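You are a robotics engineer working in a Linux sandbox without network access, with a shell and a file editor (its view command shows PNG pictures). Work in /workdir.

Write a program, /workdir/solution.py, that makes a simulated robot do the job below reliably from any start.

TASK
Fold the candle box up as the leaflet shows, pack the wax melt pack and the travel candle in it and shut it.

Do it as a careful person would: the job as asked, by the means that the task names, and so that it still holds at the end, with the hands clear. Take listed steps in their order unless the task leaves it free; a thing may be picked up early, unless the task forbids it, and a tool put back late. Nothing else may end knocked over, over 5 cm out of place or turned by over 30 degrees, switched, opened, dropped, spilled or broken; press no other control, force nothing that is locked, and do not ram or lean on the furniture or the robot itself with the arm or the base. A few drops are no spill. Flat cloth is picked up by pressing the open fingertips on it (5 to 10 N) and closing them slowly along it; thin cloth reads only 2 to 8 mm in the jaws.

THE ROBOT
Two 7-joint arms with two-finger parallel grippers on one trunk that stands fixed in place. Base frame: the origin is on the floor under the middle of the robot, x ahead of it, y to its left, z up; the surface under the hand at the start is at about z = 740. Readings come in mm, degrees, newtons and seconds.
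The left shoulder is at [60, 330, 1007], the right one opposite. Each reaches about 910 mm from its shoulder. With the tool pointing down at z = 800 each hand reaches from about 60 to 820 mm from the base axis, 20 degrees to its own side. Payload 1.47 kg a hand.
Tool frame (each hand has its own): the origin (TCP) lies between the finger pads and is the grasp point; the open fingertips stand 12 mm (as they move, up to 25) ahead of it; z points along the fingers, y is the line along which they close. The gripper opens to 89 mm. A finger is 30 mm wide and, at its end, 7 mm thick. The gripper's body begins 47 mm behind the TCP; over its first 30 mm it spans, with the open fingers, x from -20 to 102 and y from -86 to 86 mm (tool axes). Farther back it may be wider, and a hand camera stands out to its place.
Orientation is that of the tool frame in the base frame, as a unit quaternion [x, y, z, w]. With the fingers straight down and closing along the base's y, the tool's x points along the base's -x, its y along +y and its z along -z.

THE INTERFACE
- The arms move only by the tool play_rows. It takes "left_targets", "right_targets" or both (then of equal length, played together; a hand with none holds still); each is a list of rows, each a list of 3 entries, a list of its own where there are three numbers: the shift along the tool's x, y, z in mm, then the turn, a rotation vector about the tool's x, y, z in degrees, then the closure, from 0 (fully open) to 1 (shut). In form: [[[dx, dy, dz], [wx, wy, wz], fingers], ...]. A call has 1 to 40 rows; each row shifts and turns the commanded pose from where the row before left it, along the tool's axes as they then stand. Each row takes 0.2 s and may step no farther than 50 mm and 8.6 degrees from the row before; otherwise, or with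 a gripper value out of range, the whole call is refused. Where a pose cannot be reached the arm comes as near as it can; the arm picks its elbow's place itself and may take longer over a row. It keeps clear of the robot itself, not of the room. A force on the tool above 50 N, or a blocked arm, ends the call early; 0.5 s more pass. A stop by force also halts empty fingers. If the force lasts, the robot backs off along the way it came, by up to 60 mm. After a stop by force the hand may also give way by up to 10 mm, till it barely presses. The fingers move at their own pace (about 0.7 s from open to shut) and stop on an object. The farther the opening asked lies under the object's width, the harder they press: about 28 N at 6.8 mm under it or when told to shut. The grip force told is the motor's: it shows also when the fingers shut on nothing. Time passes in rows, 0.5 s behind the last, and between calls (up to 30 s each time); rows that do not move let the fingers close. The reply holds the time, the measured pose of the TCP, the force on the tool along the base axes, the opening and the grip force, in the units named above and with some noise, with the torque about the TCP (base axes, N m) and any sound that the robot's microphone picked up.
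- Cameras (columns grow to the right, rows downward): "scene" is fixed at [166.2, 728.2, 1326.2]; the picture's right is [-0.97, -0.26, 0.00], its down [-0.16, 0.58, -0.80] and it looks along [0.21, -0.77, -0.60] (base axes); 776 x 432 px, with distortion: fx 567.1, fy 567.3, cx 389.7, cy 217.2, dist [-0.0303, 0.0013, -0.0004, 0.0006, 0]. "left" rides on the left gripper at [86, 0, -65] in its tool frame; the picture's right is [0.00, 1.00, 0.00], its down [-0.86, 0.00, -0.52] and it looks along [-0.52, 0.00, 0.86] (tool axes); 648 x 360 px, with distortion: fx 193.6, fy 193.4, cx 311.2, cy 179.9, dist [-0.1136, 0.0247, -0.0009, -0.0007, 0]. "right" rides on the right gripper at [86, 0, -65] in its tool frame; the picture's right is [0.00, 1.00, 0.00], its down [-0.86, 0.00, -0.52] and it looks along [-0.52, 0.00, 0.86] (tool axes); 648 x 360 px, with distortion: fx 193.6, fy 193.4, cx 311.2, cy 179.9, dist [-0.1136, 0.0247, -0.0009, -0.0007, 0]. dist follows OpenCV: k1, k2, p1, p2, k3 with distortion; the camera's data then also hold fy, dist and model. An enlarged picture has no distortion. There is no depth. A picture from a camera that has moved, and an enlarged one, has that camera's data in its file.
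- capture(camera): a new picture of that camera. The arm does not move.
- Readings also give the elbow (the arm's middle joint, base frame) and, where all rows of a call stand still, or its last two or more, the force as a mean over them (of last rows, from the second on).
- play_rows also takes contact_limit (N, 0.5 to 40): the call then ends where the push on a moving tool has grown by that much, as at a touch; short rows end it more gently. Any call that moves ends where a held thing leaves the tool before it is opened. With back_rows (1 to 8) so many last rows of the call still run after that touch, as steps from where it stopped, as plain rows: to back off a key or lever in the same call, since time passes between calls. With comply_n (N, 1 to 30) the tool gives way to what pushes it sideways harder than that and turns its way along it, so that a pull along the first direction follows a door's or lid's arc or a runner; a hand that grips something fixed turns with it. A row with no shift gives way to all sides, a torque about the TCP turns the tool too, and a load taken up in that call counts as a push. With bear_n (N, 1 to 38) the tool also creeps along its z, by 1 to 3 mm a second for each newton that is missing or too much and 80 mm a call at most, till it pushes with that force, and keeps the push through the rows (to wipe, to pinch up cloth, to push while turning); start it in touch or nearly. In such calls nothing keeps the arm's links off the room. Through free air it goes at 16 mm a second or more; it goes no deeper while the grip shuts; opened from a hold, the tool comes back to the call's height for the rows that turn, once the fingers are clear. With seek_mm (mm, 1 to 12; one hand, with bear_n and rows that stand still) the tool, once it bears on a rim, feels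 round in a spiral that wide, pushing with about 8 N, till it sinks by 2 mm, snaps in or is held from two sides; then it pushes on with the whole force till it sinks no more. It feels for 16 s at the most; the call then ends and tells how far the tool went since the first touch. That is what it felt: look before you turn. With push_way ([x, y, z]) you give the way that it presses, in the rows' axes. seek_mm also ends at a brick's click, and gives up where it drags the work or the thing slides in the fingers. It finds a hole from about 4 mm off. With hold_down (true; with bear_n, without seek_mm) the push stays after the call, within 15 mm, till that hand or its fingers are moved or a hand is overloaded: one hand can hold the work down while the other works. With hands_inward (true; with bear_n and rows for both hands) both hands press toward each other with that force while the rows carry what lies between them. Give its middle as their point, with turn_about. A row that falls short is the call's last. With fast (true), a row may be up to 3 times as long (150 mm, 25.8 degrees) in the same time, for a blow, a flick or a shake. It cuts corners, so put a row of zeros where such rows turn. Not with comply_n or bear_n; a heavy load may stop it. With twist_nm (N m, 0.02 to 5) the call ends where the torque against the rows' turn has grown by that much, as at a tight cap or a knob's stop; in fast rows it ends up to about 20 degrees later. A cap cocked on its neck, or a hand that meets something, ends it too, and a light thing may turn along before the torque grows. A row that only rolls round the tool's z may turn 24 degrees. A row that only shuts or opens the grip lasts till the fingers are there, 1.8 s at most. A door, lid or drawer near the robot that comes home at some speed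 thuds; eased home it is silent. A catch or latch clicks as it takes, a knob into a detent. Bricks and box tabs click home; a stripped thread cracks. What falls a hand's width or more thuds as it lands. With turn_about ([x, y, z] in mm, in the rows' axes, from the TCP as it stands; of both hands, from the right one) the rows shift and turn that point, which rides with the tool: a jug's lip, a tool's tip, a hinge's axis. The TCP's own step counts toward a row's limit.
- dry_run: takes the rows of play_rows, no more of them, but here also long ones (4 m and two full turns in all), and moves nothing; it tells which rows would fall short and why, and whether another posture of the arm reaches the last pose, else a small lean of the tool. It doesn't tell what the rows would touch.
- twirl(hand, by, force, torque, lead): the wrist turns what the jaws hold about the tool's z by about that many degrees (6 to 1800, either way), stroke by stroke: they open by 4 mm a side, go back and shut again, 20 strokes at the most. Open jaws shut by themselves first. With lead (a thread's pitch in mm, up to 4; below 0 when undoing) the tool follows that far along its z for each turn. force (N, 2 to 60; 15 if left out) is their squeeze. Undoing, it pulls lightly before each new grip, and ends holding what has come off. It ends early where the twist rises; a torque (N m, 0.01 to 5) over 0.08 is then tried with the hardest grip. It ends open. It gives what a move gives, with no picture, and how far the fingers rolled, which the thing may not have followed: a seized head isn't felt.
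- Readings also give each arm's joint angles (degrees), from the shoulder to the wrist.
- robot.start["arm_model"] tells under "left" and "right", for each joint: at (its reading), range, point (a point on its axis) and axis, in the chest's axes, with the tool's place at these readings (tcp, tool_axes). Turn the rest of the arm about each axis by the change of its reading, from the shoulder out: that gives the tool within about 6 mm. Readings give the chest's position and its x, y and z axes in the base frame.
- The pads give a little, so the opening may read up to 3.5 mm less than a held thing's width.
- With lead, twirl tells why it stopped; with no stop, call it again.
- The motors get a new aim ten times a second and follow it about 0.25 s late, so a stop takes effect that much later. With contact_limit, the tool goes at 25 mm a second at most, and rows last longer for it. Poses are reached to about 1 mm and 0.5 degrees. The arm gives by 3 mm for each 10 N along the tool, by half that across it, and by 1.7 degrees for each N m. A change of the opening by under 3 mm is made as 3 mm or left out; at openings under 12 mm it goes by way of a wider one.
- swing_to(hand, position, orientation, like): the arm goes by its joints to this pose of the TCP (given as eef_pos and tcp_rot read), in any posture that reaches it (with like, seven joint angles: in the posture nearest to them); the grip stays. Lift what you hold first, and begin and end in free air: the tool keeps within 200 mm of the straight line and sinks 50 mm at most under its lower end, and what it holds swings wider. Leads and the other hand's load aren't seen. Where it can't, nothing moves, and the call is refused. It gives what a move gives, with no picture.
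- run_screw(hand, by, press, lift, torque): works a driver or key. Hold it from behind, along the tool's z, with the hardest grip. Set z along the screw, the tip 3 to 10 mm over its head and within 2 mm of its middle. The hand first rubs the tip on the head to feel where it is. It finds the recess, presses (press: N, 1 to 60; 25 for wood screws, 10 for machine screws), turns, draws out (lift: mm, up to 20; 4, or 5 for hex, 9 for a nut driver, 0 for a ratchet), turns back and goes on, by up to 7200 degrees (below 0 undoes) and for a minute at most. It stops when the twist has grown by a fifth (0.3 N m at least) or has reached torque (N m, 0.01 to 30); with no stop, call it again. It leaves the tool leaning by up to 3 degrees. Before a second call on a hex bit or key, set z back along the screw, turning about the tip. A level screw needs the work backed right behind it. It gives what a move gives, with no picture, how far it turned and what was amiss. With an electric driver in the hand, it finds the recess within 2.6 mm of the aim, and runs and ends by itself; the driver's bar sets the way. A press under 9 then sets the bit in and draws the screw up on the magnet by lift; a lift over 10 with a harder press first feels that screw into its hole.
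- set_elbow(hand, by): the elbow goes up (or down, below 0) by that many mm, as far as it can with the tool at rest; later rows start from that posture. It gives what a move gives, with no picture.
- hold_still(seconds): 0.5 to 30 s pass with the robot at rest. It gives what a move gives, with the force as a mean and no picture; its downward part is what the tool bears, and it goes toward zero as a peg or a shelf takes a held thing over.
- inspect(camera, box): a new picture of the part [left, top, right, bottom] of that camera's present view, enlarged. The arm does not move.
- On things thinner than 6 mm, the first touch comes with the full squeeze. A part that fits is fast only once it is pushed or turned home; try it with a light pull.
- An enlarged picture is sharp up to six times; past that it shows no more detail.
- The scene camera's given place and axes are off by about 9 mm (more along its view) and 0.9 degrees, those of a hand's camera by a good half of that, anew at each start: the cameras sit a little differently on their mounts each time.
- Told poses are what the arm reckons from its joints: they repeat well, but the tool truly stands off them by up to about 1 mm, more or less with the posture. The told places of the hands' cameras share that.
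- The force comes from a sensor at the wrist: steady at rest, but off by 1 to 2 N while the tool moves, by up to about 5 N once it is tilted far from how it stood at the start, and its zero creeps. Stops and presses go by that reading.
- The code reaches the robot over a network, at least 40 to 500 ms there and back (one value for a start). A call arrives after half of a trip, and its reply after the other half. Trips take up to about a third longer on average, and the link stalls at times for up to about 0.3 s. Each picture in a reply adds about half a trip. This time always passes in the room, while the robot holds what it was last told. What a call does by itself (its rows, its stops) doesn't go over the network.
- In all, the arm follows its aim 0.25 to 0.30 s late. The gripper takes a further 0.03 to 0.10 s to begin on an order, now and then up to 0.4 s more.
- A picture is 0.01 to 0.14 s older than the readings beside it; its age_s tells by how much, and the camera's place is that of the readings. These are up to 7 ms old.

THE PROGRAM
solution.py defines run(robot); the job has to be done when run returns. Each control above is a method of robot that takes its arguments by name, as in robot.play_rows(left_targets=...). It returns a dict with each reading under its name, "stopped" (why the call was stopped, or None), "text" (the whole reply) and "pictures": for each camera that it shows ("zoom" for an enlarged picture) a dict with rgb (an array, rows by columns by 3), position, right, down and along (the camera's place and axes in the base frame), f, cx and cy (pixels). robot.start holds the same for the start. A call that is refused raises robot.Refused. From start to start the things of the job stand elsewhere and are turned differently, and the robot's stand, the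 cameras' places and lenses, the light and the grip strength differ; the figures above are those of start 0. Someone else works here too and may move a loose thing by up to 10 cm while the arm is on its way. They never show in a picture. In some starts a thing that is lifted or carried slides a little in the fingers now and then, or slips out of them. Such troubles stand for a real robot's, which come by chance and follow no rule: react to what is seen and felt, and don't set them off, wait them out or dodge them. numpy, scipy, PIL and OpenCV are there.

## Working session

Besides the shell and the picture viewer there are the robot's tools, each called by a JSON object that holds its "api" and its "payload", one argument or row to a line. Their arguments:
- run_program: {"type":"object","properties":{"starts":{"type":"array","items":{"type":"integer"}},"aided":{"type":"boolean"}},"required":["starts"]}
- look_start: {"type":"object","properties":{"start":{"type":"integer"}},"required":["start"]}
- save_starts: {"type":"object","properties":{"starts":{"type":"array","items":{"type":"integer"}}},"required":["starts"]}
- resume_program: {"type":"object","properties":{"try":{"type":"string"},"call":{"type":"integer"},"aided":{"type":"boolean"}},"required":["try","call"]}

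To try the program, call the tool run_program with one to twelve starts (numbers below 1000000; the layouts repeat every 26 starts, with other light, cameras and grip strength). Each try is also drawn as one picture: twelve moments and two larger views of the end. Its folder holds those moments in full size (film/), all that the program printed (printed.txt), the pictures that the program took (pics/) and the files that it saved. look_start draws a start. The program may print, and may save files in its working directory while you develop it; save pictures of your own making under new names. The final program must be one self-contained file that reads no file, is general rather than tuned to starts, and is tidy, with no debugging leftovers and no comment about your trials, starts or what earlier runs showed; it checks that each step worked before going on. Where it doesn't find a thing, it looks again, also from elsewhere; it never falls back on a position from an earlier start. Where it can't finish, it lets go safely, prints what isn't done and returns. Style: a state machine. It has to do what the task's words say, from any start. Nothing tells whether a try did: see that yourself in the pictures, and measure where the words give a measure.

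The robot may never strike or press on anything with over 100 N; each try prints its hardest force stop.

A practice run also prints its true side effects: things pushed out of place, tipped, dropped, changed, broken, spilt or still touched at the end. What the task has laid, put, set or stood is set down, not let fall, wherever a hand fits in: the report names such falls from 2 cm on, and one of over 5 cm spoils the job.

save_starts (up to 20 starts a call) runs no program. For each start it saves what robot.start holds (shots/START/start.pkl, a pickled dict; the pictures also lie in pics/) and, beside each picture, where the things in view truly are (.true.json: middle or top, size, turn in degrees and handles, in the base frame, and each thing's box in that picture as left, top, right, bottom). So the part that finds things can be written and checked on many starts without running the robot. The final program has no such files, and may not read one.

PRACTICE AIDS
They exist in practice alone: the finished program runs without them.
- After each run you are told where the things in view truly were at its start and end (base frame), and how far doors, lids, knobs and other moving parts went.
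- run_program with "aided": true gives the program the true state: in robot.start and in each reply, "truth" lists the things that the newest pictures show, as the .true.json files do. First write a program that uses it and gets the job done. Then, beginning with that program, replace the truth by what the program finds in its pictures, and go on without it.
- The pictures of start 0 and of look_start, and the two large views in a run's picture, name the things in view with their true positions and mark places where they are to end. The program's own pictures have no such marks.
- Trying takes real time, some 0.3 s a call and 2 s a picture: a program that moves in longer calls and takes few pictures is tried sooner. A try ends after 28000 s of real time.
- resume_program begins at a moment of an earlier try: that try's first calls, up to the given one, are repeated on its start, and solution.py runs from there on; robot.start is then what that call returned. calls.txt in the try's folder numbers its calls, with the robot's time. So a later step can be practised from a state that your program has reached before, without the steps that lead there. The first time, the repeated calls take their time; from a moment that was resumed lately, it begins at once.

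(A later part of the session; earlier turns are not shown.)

```bash
cd /workdir; sed -n 1,470p src/p3_job.py
```

```text
# ---------------------------------------------------------------------------- the workbench

class Bench(Body):
    """The hands at the box: keeps track of it and turns box-frame places into waypoints."""

    def __init__(self, robot):
        super().__init__(robot)
        self.cameras = {}
        self.box = dict.fromkeys([*HINGES, "rise", "pitch"], 0.0)
        self.front, self.rear = self.hands
        self.places, self.packed = {}, []
        self.edge = self.cloths = self.region = self.snag = None

    def to_base(self, point):
        return vec(self.box["x"], self.box["y"], TABLE) + box_axes(self.box) @ point

    def to_box(self, point):
        return box_axes(self.box).T @ (point - self.to_base((0, 0, 0)))

    def along(self, *direction):
        return box_axes(self.box) @ direction

    def way(self, point, axes, width, offset=None):
        """The waypoint that has a point of the tool (else its tip's middle) at a point of the box."""
        offset = (0, 0, tip_depth(width)) if offset is None else offset
        return Way(self.to_base(point - axes @ offset),
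                   box_axes(self.box) @ axes * (1, self.box["mirror"], 1), closure(width))

    def pad_way(self, point, axes, width, side, x=0.0):
        """Likewise for the tip of the pad that lies toward one side."""
        return self.way(point, axes, width, (x, np.sign(axes[:, 1] @ side) * width / 2, tip_depth(width)))

    def pivoted(self, way, point, axis, angle):
        """A waypoint turned about a line of the box frame."""
        axes, centre = box_axes(self.box), self.to_base(point)
        spin = axes @ turn(axis, angle) @ axes.T
        return Way(centre + spin @ (way.position - centre), spin @ way.axes, way.closure)

    def tip(self, hand, x=0.0):
        return self.to_box(hand.position + hand.axes @ (x, 0, tip_depth(hand.width)))

    def push(self, hand):
        """The force that the hand exerts, in the box frame."""
        return -box_axes(self.box).T @ hand.force

    def view(self, hand, picture):
        if hand not in self.cameras:
            self.cameras[hand] = Camera(picture)
        return View(self.cameras[hand], picture, self.left.solids() + self.right.solids())

    def look(self, *hands):
        return [self.view(hand, self.call("capture", camera=hand.name)["pictures"][hand.name])
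                for hand in hands or self.hands]

    def step_back(self):
        """Lifts the hands that are in free air, for another view."""
        for hand in self.hands:
            if hand.position[2] > TABLE + 85:
                with suppress(Failed):
                    self.move(hand, hand.shifted(50 * UP))

    def locate(self, *forms, **loose):
        """Measures the box's place and the hinges named, which may be off by the degrees given.

        Of the forms given, it takes the one that matches best.
        """
        guesses = [{**self.box, **form} for form in forms] or [self.box]
        folded = [key for key in HINGES if any(guess[key] > 3 for guess in guesses)]
        spread = {"x": 12, "y": 12, "yaw": 6, "pitch": 0.3, "rise": 0.5, **dict.fromkeys(folded, 2.5), **loose}
        steps = {"x": 32, "y": 32, "yaw": 12, **{key: off for key, off in loose.items() if off > 5}}
        for _ in range(3):
            views = self.look()
            fit, guess = max(((fit_box(views, start, spread), guess) for guess in guesses
                              for start in (guess, match_box(views, guess, steps))),
                             key=lambda pair: np.divide(*pair[0].agreement.sum(axis=0) + (0, 30)))
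            self.last = fit
            matched, telling = fit.agreement.sum(axis=0)
            if matched > 0.6 * telling and max(fit.doubt[key] for key in ("x", "y", "yaw")) < 1:
                self.box = {**guess, **{key: fit.box[key] for key in ("x", "y", "yaw", *loose)}}
                return views
            self.step_back()
        raise Failed("the box was not to be made out")

    def end_of(self, hand):
        """The sign of Y on the side from which a hand comes."""
        return -1 if hand is self.front else 1

    def side_hands(self, place):
        """The hands for the near and the far side of a box at this place, so that the arms do not cross."""
        beyond = place["y"] - 200 * box_axes({**self.box, **place})[1, 0]
        return self.hands[::-1] if beyond > 0 else self.hands

    def unpacked(self):
        return [item for item in (WAX, CANDLE) if item.name not in self.packed]

    def item_corners(self):
        """The corners of the items that were seen on the table."""
        return [corner for item in self.unpacked() if item.name in self.places
                for corner in placed(item.shape, self.places[item.name])]

    def clear_stretch(self):
        """A y at which a finger has room beside the far edge."""
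        things = [self.to_box(corner)[:2] for corner in self.item_corners()]

        def room(y):
            return min([40] + [np.linalg.norm(thing - (-122, y)) for thing in things]) - abs(y - 5) / 20
        return max(range(-40, 46, 5), key=room)

    def work_place(self, best, nearest_edge, half_width):
        """Where to work on the box: between the cloths, at the best x that edge and items allow."""
        mirror = self.box["mirror"]
        nearest_item = min((x for x, _, _ in self.item_corners()), default=np.inf)
        span = np.add(self.cloths, (275, -225) if mirror > 0 else (222, -302))
        return {"x": max(self.edge + nearest_edge, min(best, nearest_item - half_width - 10)),
                "y": np.clip(0, *sorted(span)), "yaw": 90.0 + 90 * mirror}

    def hold(self, hand, point, axes, force, height=2 * HALF):
        """Keeps a point pressed down with the shut fingers, and looks whether it is the right one."""
        self.move(hand, *(self.way((*point, height + z), axes, 0) for z in (55, 20, 9, 4)))
        self.bear(hand, force, -UP, stay=True)
        self.require(self.push(hand)[2] < -force / 2, "the holding hand found nothing to press on")
        self.locate()
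        self.require(np.linalg.norm(self.tip(hand)[:2] - point) < 12, "the box has moved")

    def stand_on(self, hand, force, sideways):
        """Keeps a hand pressed down, its arm eased till it pushes sideways only as much as given."""
        self.bear(hand, force, -UP, stay=True)
        for _ in range(4):
            excess = self.push(hand)[:2] - sideways
            if np.linalg.norm(excess) < 1.5:
                break
            self.bear(hand, force, -UP, 1.0, stay=True, shift=self.along(*-excess / 1.2, 0))

    def pinch(self, hand, way, thickness=2 * HALF):
        """Shuts the fingers and makes sure of what is between them."""
        self.move(hand, way._replace(closure=1.0))
        self.check_pinch(hand, thickness)

    def check_pinch(self, hand, thickness=2 * HALF):
        self.require(thickness - 1.5 < hand.width < thickness + 2,
                     f"the {hand.name} hand's fingers are {hand.width:.1f} mm apart, not {thickness:.1f}")

    def feel(self, hand, way_at, depth, direction, force, stiffness):
        """Goes deeper or back along a line till the hand pushes with about this force."""
        idle = self.push(hand) @ direction
        for _ in range(6):
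            self.move(hand, *[way_at(depth)] * 2, step=4)
            missing = force - (self.push(hand) @ direction - idle)
            if abs(missing) < 1.2:
                return depth
            depth += np.clip(missing / stiffness, -4, 4)
        raise Failed("the finger did not find its touch")

    def let_go(self):
        """Sets down what is held, opens the fingers and takes both hands away, upward."""
        for hand in self.hands:
            hand.aim_where_it_is()
            try:
                if hand.width > 40 and closure(hand.width) < hand.aim.closure - 0.02:
                    self.move(hand, hand.shifted(-70 * UP), contact_limit=3, step=4)
                if hand.position[2] < TABLE + 200:
                    width = min(hand.width + 12, OPEN) if hand.width > 1 else 0
                    self.move(hand, *[hand.shifted(width=width)] * 3)
                    self.move(hand, hand.shifted(-45 * hand.axes[:, 2]), step=12)
                self.rise(180, hand)
            except Failed as trouble:
                print(f"The {hand.name} hand could not draw back fully: {trouble}.")


def lid_frame(back, lid=0.0):
    """The lid's hinge, the direction along the lid and its inner face's normal."""
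    angle = back + lid
    return (vec(0, FLOOR_Y + WALL * cosd(back), HALF + WALL * sind(back)),
            vec(0, cosd(angle), sind(angle)), vec(0, -sind(angle), cosd(angle)))


def lid_point(back, lid, x, along, inward):
    hinge, direction, normal = lid_frame(back, lid)
    return hinge + x * X + along * direction + inward * normal


# ---------------------------------------------------------------------------- the job

class Job(Bench):
    """The states: each is a method that returns the name of the next one."""

    TRIES = 4
    AFTER_TROUBLE = {"fold_front_wall": "check_front_wall", "tuck_wings": "check_lid",
                     "raise_lid": "check_lid", "tuck_flap": "check_lid", "press_lid": "check_lid"}

    def run(self, state="survey"):
        tries = Counter()
        while state != "done":
            tries[state] += 1
            if tries[state] > self.TRIES * (3 if state.startswith(("check", "make")) else 1):
                print(f"Not done: {state.replace('_', ' ')} and the steps after it.")
                return
            try:
                if state != "survey":
                    Rehearsal(self).plan(state)
                state = getattr(self, state)()
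            except Failed as trouble:
                print(f"{state}: {trouble}.")
                self.let_go()
                state = self.AFTER_TROUBLE.get(state, state)
        print("The box is folded, packed and shut.")

    # -- finding things

    def survey(self):
        """Finds the blank and the items, and from the blank's views how the cameras sit."""
        pictures = self.readings.get("pictures") or {}
        at_start = all(hand.name in pictures for hand in self.hands)
        sights = [[self.view(hand, pictures[hand.name]) for hand in self.hands] if at_start else self.look()]
        for swivel in (175, 270, 175, 90, 175, 270):
            match, x, y, _ = find_blank(sights[-1])
            self.spread_hands(*((x, y) if match > 0.4 else (440, 60)), swivel)
            sights = sights[-2:] + [self.look()]
            if len(sights) == 3 and swivel == 270 and self.calibrate(sum(sights, [])):
                break
        else:
            raise Failed("the blank was not found")
        views = sum(sights, [])
        mirror = self.box["mirror"] = 1 if cosd(self.box["yaw"]) < 0 else -1
        self.front, self.rear = self.hands[::mirror]
        self.edge, right, left = work_area(views, self.box)
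        self.cloths, self.snag = (right, left), find_snag(views, self.box)
        self.right.chain.side_room = 510 - (left + right) / 2
        x, y = PLAN[..., 0], PLAN[..., 1]
        self.region = (x > self.edge) & (x < self.edge + 400) & (y > right - 80) & (y < left + 100)
        for item in (WAX, CANDLE):
            place = find_item(item, views, self.region)
            if place:
                self.places[item.name] = place
        return "crease_near_side"

    def spread_hands(self, x, y, swivel):
        """Poses both hands over a spot, their cameras turned so far from the robot by way of inboard."""
        ahead, apart, height = {90: (0, 190, 260), 175: (45, 165, 220), 270: (0, 120, 160)}[swivel]
        self.approach({hand: Way(vec(max(x, 420) + ahead, min(y, 90) + side * apart, TABLE + height),
                                 tool(180 + side * swivel), 0.0)
                       for hand, side in zip(self.hands, (1, -1))})

    def calibrate(self, views):
        """Fits the blank and both cameras' mounts to views of it; tells whether they all agree."""
        cameras = list(self.cameras.values())
        for camera in cameras:
            camera.error[:] = 0
        match, x, y, yaw = find_blank(views)
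        guess = {**self.box, "x": x, "y": y, "yaw": yaw, "mirror": 1}
        fit = fit_box(views, guess, {"x": 20, "y": 20, "yaw": 6}, cameras, (14, 12, 9, 6, 4, 3, 3))
        self.box = fit.box
        return match > 0.3 and len(fit.agreement) > 4 and all(a > 0.6 * b for a, b in fit.agreement)

    # -- leaflet, step 2: the sides

    def crease_near_side(self):
        """Holds the near side flat and lifts the rest, so that the side then stands off the table."""
        holder, hand = self.side_hands(self.box)
        y, camera = self.clear_stretch(), 90 * self.end_of(hand)
        holding, axes = tool(camera, 12, -camera / 2), tool(camera, 4, 180)
        self.approach({holder: self.way((88, y, 110), holding, 0), hand: self.way((-85, y, 110), axes, 70)})
        self.locate(near=8)
        self.hold(holder, (88, y), holding, 25)
        self.box.update(rise=max(self.box["near"], 0), near=0.0)
        for _ in range(3):
            self.lift_far_edge(hand, axes, y)
            self.box["rise"] = 12.0
            self.locate(rise=8)
            if self.box["rise"] > 7:
                self.rise(100, holder)
                self.box.update(near=self.box["rise"], rise=0.0)
                return "fold_near_side"
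        self.box.update(near=self.box["rise"], rise=0.0)
        raise Failed("the blank's far edge slid off the finger")

    def lift_far_edge(self, hand, axes, y):
        """Presses a pad against the far edge and takes it along, upward, by friction."""
        length = 2 * FLOOR_X + SIDE

        def at(radius, height, angle=0.0):
            point = (FLOOR_X - radius * cosd(angle), y, height + radius * sind(angle))
            return self.pad_way(point, axes, 70, -X)
        low = max(self.box["rise"] - 1.0, 0) if self.box["rise"] > 2 else 0
        self.move(hand, *(at(length + 8, z, low) for z in (45, 15, 6, 6)))
        height = 0 if low else -self.feel(hand, lambda depth: at(length + 8, -depth), -1, -UP, 2.5, 3.3)
        radius = length - self.feel(hand, lambda depth: at(length - depth, height, low), 4, X, 7.5, 1.3)
        self.move(hand, *(at(radius, height, angle) for angle in np.linspace(low, 36, 12)))
        self.wait(1.5)
        self.move(hand, *(at(radius, height, angle) for angle in (32, 28, 24, 20)),
                  at(length + 18, height, 20), self.way((-90, y, 135), axes, 70))

    def fold_near_side(self):
        hand, holder = self.side_hands(self.box)
        self.fold_side("near", 1, hand, holder, 30 * self.end_of(hand))
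        return "crease_far_side" if self.snag is None else "free_blank"

    def near_wall(self, end, height, width):
        """A hand astride the near wall, its camera toward one end."""
        lean = 90 - self.box["near"] - 2
        point = vec(FLOOR_X, -10 * end, HALF) + height * vec(sind(lean), 0, cosd(lean))
        return self.way(point, tool(90 * end, lean, 0), width)

    def free_blank(self):
        """Pinches the cloth in which the blank's end lies, and draws the blank out by its near wall."""
        left, right = self.hands
        end = self.end_of(left)
        x, y, _ = self.to_box(self.snag)
        wall = partial(self.near_wall, -end)

        def over_cloth(height, width):
            return self.way((x, y, height), tool(90 * end, 12, 90 * end), width)
        self.approach({left: over_cloth(120, 60), right: wall(100, 30)})
        self.locate()
        self.move(right, *(wall(height, 30) for height in (70, 45, 30, 14)))
        self.pinch(right, right.aim)
        self.move(left, over_cloth(45, 60))
        self.move(left, over_cloth(5, 60), contact_limit=6, step=4)
        height = self.tip(left)[2]
        self.move(left, *(over_cloth(height, width) for width in (50, 40, 30, 20, 10, 0, 0)))
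        self.require(left.width > 1, "the cloth is not in the fingers")
        line = (left.aim.position - right.aim.position) * (1, 1, 0)
        line /= np.linalg.norm(line)
        self.move(left, left.shifted(12 * line + 10 * UP), step=4)
        drawn = 0
        while drawn < 125 and -left.force @ line < 36:
            step = 12 if -left.force @ line < 4 else 5
            drawn += step
            self.move(right, right.shifted(-step * line), step=3)
        tension = -left.force @ line
        if tension > 3:
            self.move(right, right.shifted(40 * line), step=6)
            drawn -= 40
        self.box["x"], self.box["y"] = (self.to_base((0, 0, 0)) - drawn * line)[:2]
        self.move(left, left.shifted(15 * line + 20 * UP), step=6)
        self.play({left: [left.shifted(width=50)] * 4, right: [right.shifted(width=30)] * 4})
        self.rise(130, left, right)
        self.require(tension < 3, "the cloth did not come off the blank")
        return "crease_far_side"

    def crease_far_side(self):
        """Slides the blank by its near wall into free room, then lifts it off the held far side."""
        goal = self.work_place(400, 90, 112)
        hand, holder = self.side_hands(goal)
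        end = self.end_of(holder)
        holding, spot, wall = tool(90 * end, 30, 180), (-86, 25 * end), partial(self.near_wall, end)
        self.approach({hand: wall(100, 30), holder: self.way((-70, 110 * end, 130), tool(90 * end, 10, 180), 0)})
        self.locate()
        self.move(hand, *(wall(height, 30) for height in (70, 45, 30, 17)))
        self.pinch(hand, hand.aim)
        self.box.update(goal)
        self.play({hand: divide(hand.aim, wall(17, 0), 16),
                   holder: divide(holder.aim, self.way((-85, 60 * end, 110), tool(90 * end, 25, 180), 0), 16)})
        self.check_pinch(hand)
        self.locate()
        self.hold(holder, spot, holding, 22)
        grip = hand.aim

        def lifted(*angles):
            return [self.pivoted(grip, (-FLOOR_X, 0, HALF), -Y, angle) for angle in angles]
        self.move(hand, *lifted(*range(4, 39, 2)))
        self.wait(2)
        self.check_pinch(hand)
        self.move(hand, *lifted(*range(34, 13, -4)))
        self.move(holder, self.way((-85, 40 * end, 100), holding, 0))
        self.rise(100, holder)
        self.move(hand, *lifted(10, 6, 3, 0), *[grip._replace(closure=closure(30))] * 2, wall(100, 30))
        self.box["far"] = 15.0
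        return "fold_far_side"

    def fold_far_side(self):
        holder, hand = self.side_hands(self.work_place(400, 90, 112))
        self.fold_side("far", -1, hand, holder, self.clear_stretch())
        return "fold_front_ears"

    def fold_side(self, name, side, hand, holder, y):
        """Runs a slanted pad under the side's edge and folds it well past upright, as it springs back."""
        outward, slant, width, bite = side * X, 30, 22, 11
        end = self.end_of(hand)
        camera = -90 * side * end
        axes, holding = tool(camera, slant, 90 - 90 * side), tool(camera, 15, 90 + 90 * side)
        ramp = -axes[:, 2]
        lowest = 1 + PAD_THICKNESS * sind(slant)

        def beside(height):
            return self.pad_way((side * (FLOOR_X + SIDE + 7), y, height), axes, width, outward)

        def under(angle):
            across = cosd(angle) * outward + sind(angle) * UP
            edge = (vec(side * FLOOR_X, y, HALF) + SIDE * across
                    + HALF * (sind(angle) * outward - cosd(angle) * UP))
            if angle < 90 - slant:
                return self.pad_way(edge - ramp * min(bite, (edge[2] - lowest) / cosd(slant)), axes, width, outward)
            return self.pad_way(edge - bite * across, axes, width, outward)
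        spot = (-side * 32, y - end * 10)
        self.approach({hand: beside(100), holder: self.way((*spot, 100), holding, 0)})
        self.locate(**{name: 8})
        self.hold(holder, spot, holding, 30)
        self.move(hand, beside(55), beside(20), beside(10), beside(lowest))
        self.move(hand, *map(under, np.linspace(12, 133, 28)), step=5)
        self.wait(9)
        self.move(hand, *map(under, np.linspace(133, 62, 10)))
        self.move(hand, hand.shifted(self.along(*25 * ramp)))
        self.rise(110, hand, holder)
        self.box[name] = 77.0
        self.locate(**{name: 12})
        self.require(self.box[name] > 65, f"the {name} side stands at only {self.box[name]:.0f} degrees")

    # -- leaflet, step 3: the ears

    def fold_front_ears(self):
        self.fold_ears("front", -1, self.front, self.rear)
        return "fold_back_ears"

    def fold_back_ears(self):
        self.fold_ears("back", 1, self.rear, self.front)
        return "fold_front_wall"

    def fold_ears(self, name, end, hand, holder):
        """Pinches each ear from above and turns it about its hinge."""
        holding, spot = tool(-90 * end, 10, -90 * end), (0, -end * 128)

        def ear(side, angle, width, height=20, out=0):
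            across = cosd(angle) * end * Y - sind(angle) * side * X
            point = vec(side * (FLOOR_X + out), end * EAR_Y, height) + 32 * across
            return self.way(point, frame(-UP, side * across), width)
        self.approach({holder: self.way((*spot, 110), holding, 0), hand: ear(1, 0, 30, 110)})
        self.locate()
        self.hold(holder, spot, holding, 18)
        for wall, side in (("near", 1), ("far", -1)):
            if self.box[f"{wall} {name} ear"] > 45:
                continue
            self.move(hand, *(ear(side, 0, 30, height, 6) for height in (90, 55, 40, 28, 20)))
            self.pinch(hand, ear(side, 0, 0))
            self.move(hand, *(ear(side, angle, 0) for angle in np.linspace(0, 142, 20)[1:]))
            self.wait(5)
            self.check_pinch(hand)
            self.box[f"{wall} {name} ear"] = 83.0
            self.move(hand, *(ear(side, angle, 0) for angle in np.linspace(142, 80, 9)[1:]),
                      *[ear(side, 80, 24)] * 3, ear(side, 80, 24, 90))
        self.rise(110, holder)

    # -- leaflet, steps 4 and 5: the front wall, rolled in over the ears

    def fold_front_wall(self):
        """Raises the front flap with a finger, rolls it over the ears and presses its tabs home."""
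        front, rear = self.front, self.rear
        gripping, x = tool(90, 18, 90), -33

        def wall(lift, width, out=0):
            return self.way((FLOOR_X + out, 12, 9.6 + lift), gripping, width)

        def finger(x, y, z, lean, side, back=0.0):
            return self.way((x, y, z), tool(180, lean, -90), 0, (0, side, tip_depth(0) - back))

        def heading(angle):
            return vec(-cosd(angle), sind(angle))

        def raising(angle, shift):
            point = (vec(shift - FLOOR_Y, HALF) + 87.3 * heading(angle) + HALF * heading(angle - 90)
                     - 15 * heading(max(angle, 60)))
            return finger(np.interp(angle, (45, 85), (20, x)), *point, np.interp(angle, (60, 90), (30, 15)), 13, 8.5)

        def rolling(angle, radius, *tool_point):
            point = (vec(-63, 40.3) + WALL_TOP * heading(min(angle, 140)) + radius * heading(angle)
                     + HALF * heading(angle - 90))
            return finger(x, *point, *tool_point)
        self.approach({front: finger(20, -170, 90, 30, 6.5), rear: wall(100, 30, 5)})
```

```bash
cd /workdir; sed -n 470,900p src/p3_job.py
```

```text
        self.approach({front: finger(20, -170, 90, 30, 6.5), rear: wall(100, 30, 5)})
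        self.locate()
        self.move(rear, wall(100, 30, 5), wall(45, 30, 5), wall(28, 30, 5), wall(14, 30, 4), wall(0, 30, 4))
        self.pinch(rear, wall(0, 0))
        self.box["near"] = 88.0
        self.locate()
        grip = rear.aim

        def lifted(height):
            return grip._replace(position=grip.position + height * UP)
        if self.box["front"] < 30:
            self.move(rear, lifted(58), step=15)
            self.check_pinch(rear)
            self.move(front, finger(20, -170, 30, 30, 6.5))
            self.move(front, raising(22, -28), raising(22, -7), step=8)
            self.play({rear: [lifted(height) for height in (40, 20, 0)],
                       front: [raising(22, shift) for shift in (-6, -3, 1)]}, step=8)
        self.move(rear, lifted(-7))
        if self.box["inner"] < 40:
            self.move(front, *(raising(angle, 1) for angle in np.linspace(22, 90, 18)))
            self.move(front, *(rolling(angle, 27, np.interp(angle, (110, 170), (15, 0)), 6.5)
                               for angle in range(110, 181, 10)), step=3)
        else:
            self.move(front, finger(x, -66, 90, 0, -6.5), finger(x, -66, 60, 0, -6.5))
            self.move(front, finger(x, -66, 38, 0, -6.5), finger(x, -38, 38, 0, -6.5), step=2.5)
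        self.move(front, rolling(184, 22, 0, -6.5),
                  *(rolling(angle, radius, 0, -6.5) for angle, radius in ((195, 24), (210, 27), (225, 31), (233, 35))),
                  step=2.5)
        self.move(front, *(rolling(angle, radius, 0, -13, 8.5)
                           for angle, radius in ((245, 25), (258, 25), (270, 25), (282, 26))), step=2)
        self.move(front, *[finger(x, -50, 4.5, 0, 0)] * 3, step=3)
        self.bear(front, 13, self.along(0, -1, 0))
        self.stand_on(front, 32, (0, -4))
        self.move(rear, *[rear.shifted(width=26)] * 3, rear.shifted(75 * UP, 26))
        self.box.update(WALL_LOCKED, top=60, inner=118)
        self.box["x"], self.box["y"] = self.to_base((0, self.tip(front)[1] + 44, 0))[:2]
        pressing = tool(130, 30, 40)
        self.approach({rear: self.way((65, -30, 110), pressing, 0)})
        self.locate()
        self.move(rear, *(self.way((50, FRONT_MIDDLE - 3, z), pressing, 0) for z in (85, 65, 52)))
        for force in (20, 32, 38):
            heard = self.bear(rear, force, -UP)["text"]
            if "click" in heard or self.tip(rear)[2] < 38:
                break
        self.move(rear, rear.shifted(50 * UP), step=12)
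        self.move(front, front.shifted(self.along(0, 12, 18)), step=4)
        self.rise(130, front, rear)
        return "check_front_wall"

    def check_front_wall(self):
        """Looks whether the front wall stays up by itself."""
        self.approach({self.rear: self.way((0, 130, 170), tool(90), OPEN),
                       self.front: self.way((20, -100, 130), tool(180), OPEN)})
        self.locate(WALL_LOCKED, WALL_CURLED, WALL_RAISED, WALL_FLAT, front=5)
        return "crease_lid" if self.box["front"] > 80 else "fold_front_wall"

    # -- leaflet, steps 6 and 7: the back wall, the wings and the flap

    def crease_lid(self):
        """Tips the box forward by its front wall, so that the other hand can pinch the lid's parts."""
        front, rear = self.front, self.rear
        foot, rest = (0, -65, 0), 50

        def tipped(way, tilt):
            return self.pivoted(way, foot, X, tilt)

        def wall(width, tilt=0, lift=0):
            return tipped(self.way((20, FRONT_MIDDLE, 16 + lift), tool(180), width), tilt)

        def wing(side, width, tilt, back, fold=0, away=0, lead=0):
            hinge, along, normal = lid_frame(back)
            across = cosd(fold) * side * X + sind(fold) * normal
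            shaft = cosd(10) * along + sind(10) * across
            point = hinge + side * LID_X * X + 80 * along + 22 * across + away * shaft + lead * (normal + along / 3)
            return tipped(self.way(point, frame(-shaft, across), width), tilt)

        def flap(width, tilt, back, fold=0, away=0):
            hinge, along, normal = lid_frame(back)
            shaft = cosd(fold) * along + sind(fold) * normal
            return tipped(self.way(hinge + LID * along + (8 + away) * shaft, frame(-shaft, -X), width), tilt)

        def together(*stations):
            moments = np.vstack([np.linspace(a, b, 7)[1:] for a, b in zip(stations, stations[1:])])
            self.play({front: [wall(0, tilt) for tilt in moments[:, 0]],
                       rear: [wing(-1, 0, tilt, back, fold, 0, lead) for tilt, back, fold, lead in moments]})

        def take(way_at):
            """Pinches a panel, coming from beyond its edge; way_at takes the opening and the distance."""
            self.move(rear, way_at(60, 10), step=20)
            self.move(rear, *[way_at(0, 0)] * 3)
            self.check_pinch(rear)
        self.approach({rear: self.way((0, 260, 240), tool(90), 60)})
        self.approach({front: wall(34, 0, 110)})
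        self.locate(**{key: 12 for key in ("back", "near wing", "far wing", "flap") if self.box[key] > 3})
        self.move(front, *(wall(34, 0, lift) for lift in (60, 36, 24, 12, 0)))
        self.pinch(front, front.aim, 9.4)
        self.box.update(self.work_place(440, 130, 95))
        back, fold = self.box["back"], self.box["far wing"]
        tilt = 45 - back / 2
        self.move(front, *divide(front.aim, wall(0), 6), *(wall(0, angle) for angle in np.linspace(0, tilt, 10)))
        self.check_pinch(front, 9.4)
        self.approach({rear: wing(-1, 60, tilt, back, fold, 90)})
        take(lambda width, away: wing(-1, width, tilt, back, fold, away))
        self.box["back"] = 46.0
        together((tilt, back, fold, 0), (25, max(back, 20), fold, 5), (5, 55, fold, 7), (5, 92, fold, 7))
        self.wait(5)
        together((5, 92, fold, 7), (20, rest, fold, 0))
        for side, name in ((-1, "far wing"), (1, "near wing")):
            fold = self.box[name]
            if side > 0:
                self.approach({rear: wing(side, 60, 20, rest, 90, 90)})
                self.move(rear, *(wing(side, 60, 20, rest, angle, 90) for angle in np.linspace(90, fold, 3)))
                take(lambda width, away: wing(1, width, 20, rest, fold, away))
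            self.box[name] = 51.0
            self.move(rear, *(wing(side, 0, 20, rest, angle) for angle in np.linspace(fold, 96, 15)[1:]))
            self.check_pinch(rear)
            self.move(rear, *(wing(side, 0, 20, rest, angle) for angle in np.linspace(96, 51, 8)[1:]),
                      *[wing(side, 30, 20, rest, 51)] * 3, wing(side, 30, 20, rest, 51, 90),
                      wing(side, 60, 20, rest, 90, 90))
        fold = self.box["flap"]
        self.move(rear, flap(60, 20, rest, fold, 55))
        take(lambda width, away: flap(width, 20, rest, fold, away))
        tilts = np.linspace(20, 0, 6)[1:]
        self.play({front: [wall(0, tilt) for tilt in tilts],
                   rear: [flap(0, tilt, rest, max(fold, 20 - tilt)) for tilt in tilts]})
        self.move(front, *[wall(34)] * 3, wall(34, 0, 60), self.way((20, -220, 150), tool(180), 34))
        self.box["flap"] = 54.0
        self.move(rear, *(flap(0, 0, *pair) for pair in np.linspace((rest, max(fold, 20)), (22, 100), 14)))
        self.wait(2)
        self.check_pinch(rear)
        self.move(rear, *(flap(0, 0, *pair) for pair in np.linspace((22, 100), (rest, 54), 9)),
                  *[flap(40, 0, rest, 54)] * 3, flap(40, 0, rest, 54, 70))
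        self.rise(260, rear)
        self.locate(back=10, lid=8, flap=8)
        self.require(self.box["back"] > 30 and self.box["flap"] > 35, "the lid's folds did not take")
        return "make_room" if self.in_the_way() else self.packing_step()

    # -- packing

    def packing_step(self):
        return ("pack_wax", "pack_candle", "tuck_wings")[len(self.packed)]

    def grasp_of(self, item):
        """Where in the box frame an item was last seen, and where the camera of the hand that takes it points."""
        place = self.places[item.name]
        across = self.box["mirror"] * (place["yaw"] - self.box["yaw"]) + 90
        camera = item.camera + (across - item.camera + 90) % 180 - 90 if item is WAX else item.camera
        return self.to_box(vec(place["x"], place["y"], TABLE))[:2], camera

    def free_place(self):
        """The nearest place at which the box leaves room to take the next item, or else to shut it."""
        if not self.unpacked():
            return self.work_place(450, 130, 0)
        item, (right, left) = self.unpacked()[0], self.cloths
        if item.name not in self.places or np.abs(self.grasp_of(item)[0]).max() < FLOOR_X + 20:
            return self.box
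        spot, camera = self.grasp_of(item)
        gripper = np.array([gripper_balls(*self.way((*spot, z), tool(camera), 80)[:2]) for z in (8, 35, 60)])
        card = np.vstack([point for solid in box_solids(self.box) for point in np.linspace(solid[1:], solid[:-1], 4)])
        shifts = [vec(x, y, 0) for x, y in product((0, -20, -40), range(-80, 81, 20)) if x == y == 0 or (
            self.box["x"] + x > self.edge + 90 and right + 180 < self.box["y"] + y < left - 150)]
        x, y, _ = min(shifts, key=lambda shift: np.linalg.norm(shift) / 100 + crowding(
            gripper, np.c_[card + shift, np.full(len(card), 5)]))
        return {"x": self.box["x"] + x, "y": self.box["y"] + y}

    def in_the_way(self):
        place = self.free_place()
        return np.hypot(place["x"] - self.box["x"], place["y"] - self.box["y"]) > 19

    def aside(self, hand):
        """Where a hand waits, out of the other's way and with the box in view."""
        return hand.aim._replace(position=self.to_base((0, -220, 200) if hand is self.front else (0, 270, 230)))

    def make_room(self):
        """Slides the box by its front wall."""
        front = self.front

        def wall(width, height):
            return self.way((34, FRONT_MIDDLE, height), tool(180), width)
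        self.approach({self.rear: self.aside(self.rear)})
        self.approach({front: wall(28, 125)})
        self.locate()
        self.move(front, *(wall(28, height) for height in (76, 52, 40, 28, 20)))
        self.pinch(front, front.aim, 9.4)
        self.box.update(self.free_place())
        self.move(front, wall(0, 20), step=10)
        self.move(front, *[wall(28, 20)] * 3, wall(28, 110))
        return self.packing_step()

    def pack_wax(self):
        return self.pack(WAX)

    def pack_candle(self):
        return self.pack(CANDLE)

    def seek(self, item, *hands):
        """Looks for an item; if need be again, from higher up and with both cameras."""
        for _ in range(3):
            place = find_item(item, self.look(*hands), self.region)
            if place:
                self.places[item.name] = place
                return
            self.step_back()
            hands = self.hands
        raise Failed(f"the {item.name} was not found")

    def pack(self, item):
        """Carries an item, low over the table and round the raised lid, to its slot."""
        firm, slack, low, carry = item.width - 4, item.width + 6, 8, 56

        def at(spot, height, camera, width):
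            return self.way((*spot, height), tool(camera), width, (0, 0, tip_depth(item.width)))

        def check_hold(trouble):
            self.require(abs(hand.width - item.width) < 2.5, f"the {item.name} {trouble}")
        if item.name not in self.places:
            self.seek(item)
        spot, camera = self.grasp_of(item)
        hand = self.rear if spot[1] > 0 else self.front
        self.approach({self.other(hand): self.aside(self.other(hand))})
        self.approach({hand: at(spot, 185, camera, 80)})
        self.locate()
        for height in (90, 45, 42):
            self.seek(item, hand)
            if self.in_the_way():
                self.rise(185, hand)
                return "make_room"
            before, (spot, camera) = spot, self.grasp_of(item)
            self.require(height == 90 or np.linalg.norm(spot - before) < 15, f"the {item.name} has moved")
            outside = np.abs(spot).max() > FLOOR_X
            wide = 80 if outside else item.width + 12
            self.move(hand, at(spot, height, camera, wide))
        self.move(hand, at(spot, low, camera, wide), contact_limit=8, step=5)
        self.require(self.tip(hand)[2] < 20, f"a finger landed on the {item.name}")
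        self.move(hand, *[at(spot, low, camera, firm)] * 4)
        self.move(hand, at(spot, carry, camera, firm), step=13)
        check_hold("is not in the fingers")
        start = hand.aim
        self.locate()
        lane = np.clip(spot[1], -110, item.slot[1])
        route = [at((min(spot[0], -170), spot[1]), carry, camera, firm),
                 *(at(point, carry, item.camera, firm) for point in ((-170, lane), (item.slot[0], lane), item.slot))]
        route = route if outside else route[-1:]
        self.move(hand, *route)
        check_hold("slipped out")
        self.move(hand, at(item.slot, low - 2, item.camera, firm), contact_limit=3, step=4)
        if self.tip(hand)[2] > 22:
            self.move(hand, *route[::-1], start)
            self.require(False, f"the {item.name} did not reach the box's floor")
        self.move(hand, *[hand.shifted(width=slack)] * 3)
        self.move(hand, at(item.slot, 70, item.camera, slack), step=20)
        self.move(hand, at(item.slot, 120, item.camera, OPEN))
        self.check_packed(item, hand)
        self.rise(200, hand)
        self.packed.append(item.name)
        return "make_room" if self.in_the_way() else self.packing_step()

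    def check_packed(self, item, hand):
        place = find_item(item, self.look(hand), self.region, TABLE + 2 * HALF)
        self.require(place, f"the {item.name} is not to be seen in the box")
        self.places[item.name] = place
        reach = np.abs([self.to_box(corner) for corner in placed(item.shape, place)]).max(axis=0)
        self.require(reach[0] < FLOOR_X and reach[1] < FLOOR_Y, f"the {item.name} is not in the box")

    # -- leaflet, step 8: shutting

    def on_lid(self, back, lid, squeeze, lean, gap=-1.0):
        """The rear hand with one finger on the lid's back and the other beside the far wing."""
        point = lid_point(back, lid, 15 + squeeze, 86, -HALF - gap)
        return self.pad_way(point, turn(X, -lean) @ tool(90, 15, 180), 80, X, -PAD_HALF_WIDTH)

    def tuck_wings(self):
        """Swings the lid over and holds both wings in while they enter between the sides."""
        front, rear = self.front, self.rear
        holding = turn(X, 35) @ tool(180)

        def at_wing(opening, x, inward=18, along=76):
            return self.way(lid_point(90, 90 - opening, x, along, inward), turn(X, 15) @ tool(180, 25, 0), 0,
                            (PAD_HALF_WIDTH, 0, tip_depth(0)))

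        def behind(y, z):
            way = self.on_lid(self.box["back"], self.box["lid"], -19, 50, 25)
            return way._replace(position=way.position + self.along(0, y, z))
        self.approach({rear: self.way((0, 270, 230), tool(90), 80)})
        self.approach({front: self.way((45, -58, 130), holding, 0), rear: behind(70, 90)})
        self.locate(back=8, lid=8)
        self.hold(front, (45, -57), holding, 10, 46)
        back, lid = self.box["back"], self.box["lid"]
        self.move(rear, behind(70, 20), behind(0, 0))
        self.move(rear, self.on_lid(back, lid, -19, 50, 0), step=8)
        self.move(rear, *(self.on_lid(angle, lid, -19, lean, 0) for angle, lean in np.linspace((back, 50), (92, 44), 14)),
                  *(self.on_lid(92, angle, -19, 44, 0) for angle in np.linspace(lid, 38, 7)), self.on_lid(92, 38, -19, 44))
        self.move(front, self.way((60, -80, 65), holding, 0), self.way((125, -80, 80), holding, 0))
        self.rise(90, front)
        self.move(front, at_wing(52, 105), at_wing(52, 94), at_wing(52, 83))
        self.play({rear: [self.on_lid(92, 38, squeeze, 44) for squeeze in (-12, -6, 0, 0)],
                   front: [at_wing(52, 62.5 - squeeze) for squeeze in (-12, -6, 0, 0)]}, step=3)
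        openings = np.linspace(46, 26, 9)
        self.play({rear: [self.on_lid(91, 89 - opening, 0, min(44, opening + 2)) for opening in openings],
                   front: [at_wing(opening, 62.5) for opening in openings]}, step=4)
        self.play({rear: [self.on_lid(91, 63, -15, 28)], front: [at_wing(26, 80)]}, step=4)
        self.move(front, at_wing(26, 110), at_wing(26, 110, -70, 130))
        self.move(rear, self.on_lid(91, 63, -18, 28), *[self.on_lid(91, 69, -18, 22)] * 3, step=4)
        self.wait(6)
        self.move(rear, rear.shifted(self.along(-6, 4, 12)), step=3)
        self.move(rear, rear.shifted(self.along(-10, 30, 50)))
        return "check_lid"

    def check_lid(self):
        """Looks along the front wall and from behind how far the box is shut, and names the step that is due."""
        self.approach({self.front: self.way((35, -58, 130), tool(180), OPEN),
                       self.rear: self.way((-70, 130, 190), tool(135), OPEN)})
        self.locate(SPRUNG_OPEN, WINGS_IN, FLAP_OUTSIDE, FLAP_IN, back=8, lid=8, flap=5)
        back, lid, flap = (self.box[key] for key in ("back", "lid", "flap"))
        overhang = -FLOOR_Y - lid_point(back, lid, 0, LID + FLAP * cosd(flap), FLAP * sind(flap))[1]
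        if self.box["near wing"] < 80:
            return "tuck_wings"
        if back + lid < 163:
            return "tuck_flap"
        if overhang > 4.5:
            return "raise_lid"
        return "press_lid" if back + lid < 176 else "done"

    def at_back(self, y, z=36):
        """The rear hand with a fingertip's edge behind the box."""
        return self.way((0, y, z), tool(90, 30, 90), 0, FINGER_EDGE)

    def raise_lid(self):
        """Lifts the lid by its flap, so that the flap can swing over the front wall."""
        front, rear = self.front, self.rear

        def under_flap(y, z):
            return self.way((0, y, z), tool(180, 40, -90), 0, (0, PAD_THICKNESS, tip_depth(0)))
        self.approach({front: under_flap(-110, 120), rear: self.at_back(120, 130)})
        self.locate()
        self.play({rear: [self.at_back(110, 110), self.at_back(85)],
                   front: [under_flap(-105, 90), under_flap(-95, 24)]})
        self.play({rear: [self.at_back(65)], front: [under_flap(-68, 24)]}, step=5)
        self.move(front, under_flap(-68, 49), step=3)
        self.play({rear: [self.at_back(85)], front: [under_flap(-95, 49)]}, step=8)
        self.rise(130, front, rear)
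        return "check_lid"

    def tuck_flap(self):
        """Folds the flap in with a fingertip on its face, which then takes it down behind the front wall."""
        front, rear = self.front, self.rear
        _, ahead, level = lid_point(self.box["back"], self.box["lid"], 0, LID, 0)

        def at_flap(y, z):
            return self.way((0, y, z), tool(-90, 5, 90), 0, FINGER_EDGE)
        self.approach({front: at_flap(-100, 150), rear: self.at_back(120, 130)})
        self.locate()
        self.play({rear: [self.at_back(110, 110), self.at_back(85)],
                   front: [at_flap(-100, 130), at_flap(-88, level - 9)]})
        self.move(rear, self.at_back(61), step=4)
        self.move(front, at_flap(ahead - 22, level - 9), step=5)
        self.play({front: [at_flap(ahead + y, level - z) for y, z in ((-14, 12), (-8, 14), (-2, 15), (-2, 15))],
                   rear: [self.at_back(y) for y in (59, 55, 50, 50)]}, step=2)
        self.bear(rear, 11, self.along(0, -1, 0), 1.6, stay=True)
        self.move(front, at_flap(ahead - 2, 60), step=1.5)
        self.require(self.push(front)[2] > -12, "the flap has landed on the front wall")
        self.move(front, *[at_flap(ahead - 2, 42)] * 2, step=1.5)
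        flap, back = (self.tip(hand, FINGER_EDGE[0])[1] for hand in (front, rear))
        self.play({front: [at_flap(flap - 4, 44), at_flap(flap - 14, 48)],
                   rear: [self.at_back(back + 12), self.at_back(back + 25)]}, step=4)
        self.rise(130, front, rear)
        self.box["x"], self.box["y"] = self.to_base((0, back - 65, 0))[:2]
        return "check_lid"

    def press_lid(self):
        """Presses the lid down till it lies level with the walls."""
        def at(height):
            return self.way((0, -33, height), tool(-90), 0)
        self.approach({self.front: at(100)})
        self.move(self.front, at(65))
        self.move(self.front, at(39.5), step=3)
        self.wait(8)
        self.move(self.front, at(50), step=3)
        self.rise(140, self.front)
        return "check_lid"


class Rehearsal(Job):
    """Goes through a state without the robot, to learn the waypoints that follow each approach."""

    def __init__(self, job):
        vars(self).update(copy.deepcopy(vars(job), {id(job.robot): None, id(job.cameras): None}))
        self.job = job

    def plan(self, state):
        self.script = self.job.script = []
        getattr(self, state)()

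    def play(self, paths, approaching=(), **options):
        for ways in zip(*paths.values()):
            for hand, way in zip(paths, ways):
                hand.aim = way
                self.readings[hand.name + "_eef_pos"] = way.position
                self.readings[hand.name + "_tcp_rot"] = Rotation.from_matrix(way.axes).as_quat()
            self.script.append(Moment({hand.name: hand.aim for hand in self.hands}, approaching))
        return {"text": ""}

    def approach(self, hovers):
        self.play({hand: [hover] for hand, hover in hovers.items()}, [hand.name for hand in hovers])

    def feel(self, hand, way_at, depth, *_):
        return depth

    def seek(self, item, *hands):
        self.places.setdefault(item.name, {"x": self.edge + 320, "y": self.box["y"], "z": TABLE, "yaw": 0.0})

    def tip(self, hand, x=0.0):
        return self.to_box(hand.aim.position + hand.aim.axes @ (x, 0, tip_depth(0)))

    def skip(self, *_, **__):
        return []

    wait = require = look = locate = check_packed = skip


def run(robot):
    Job(robot).run()
```

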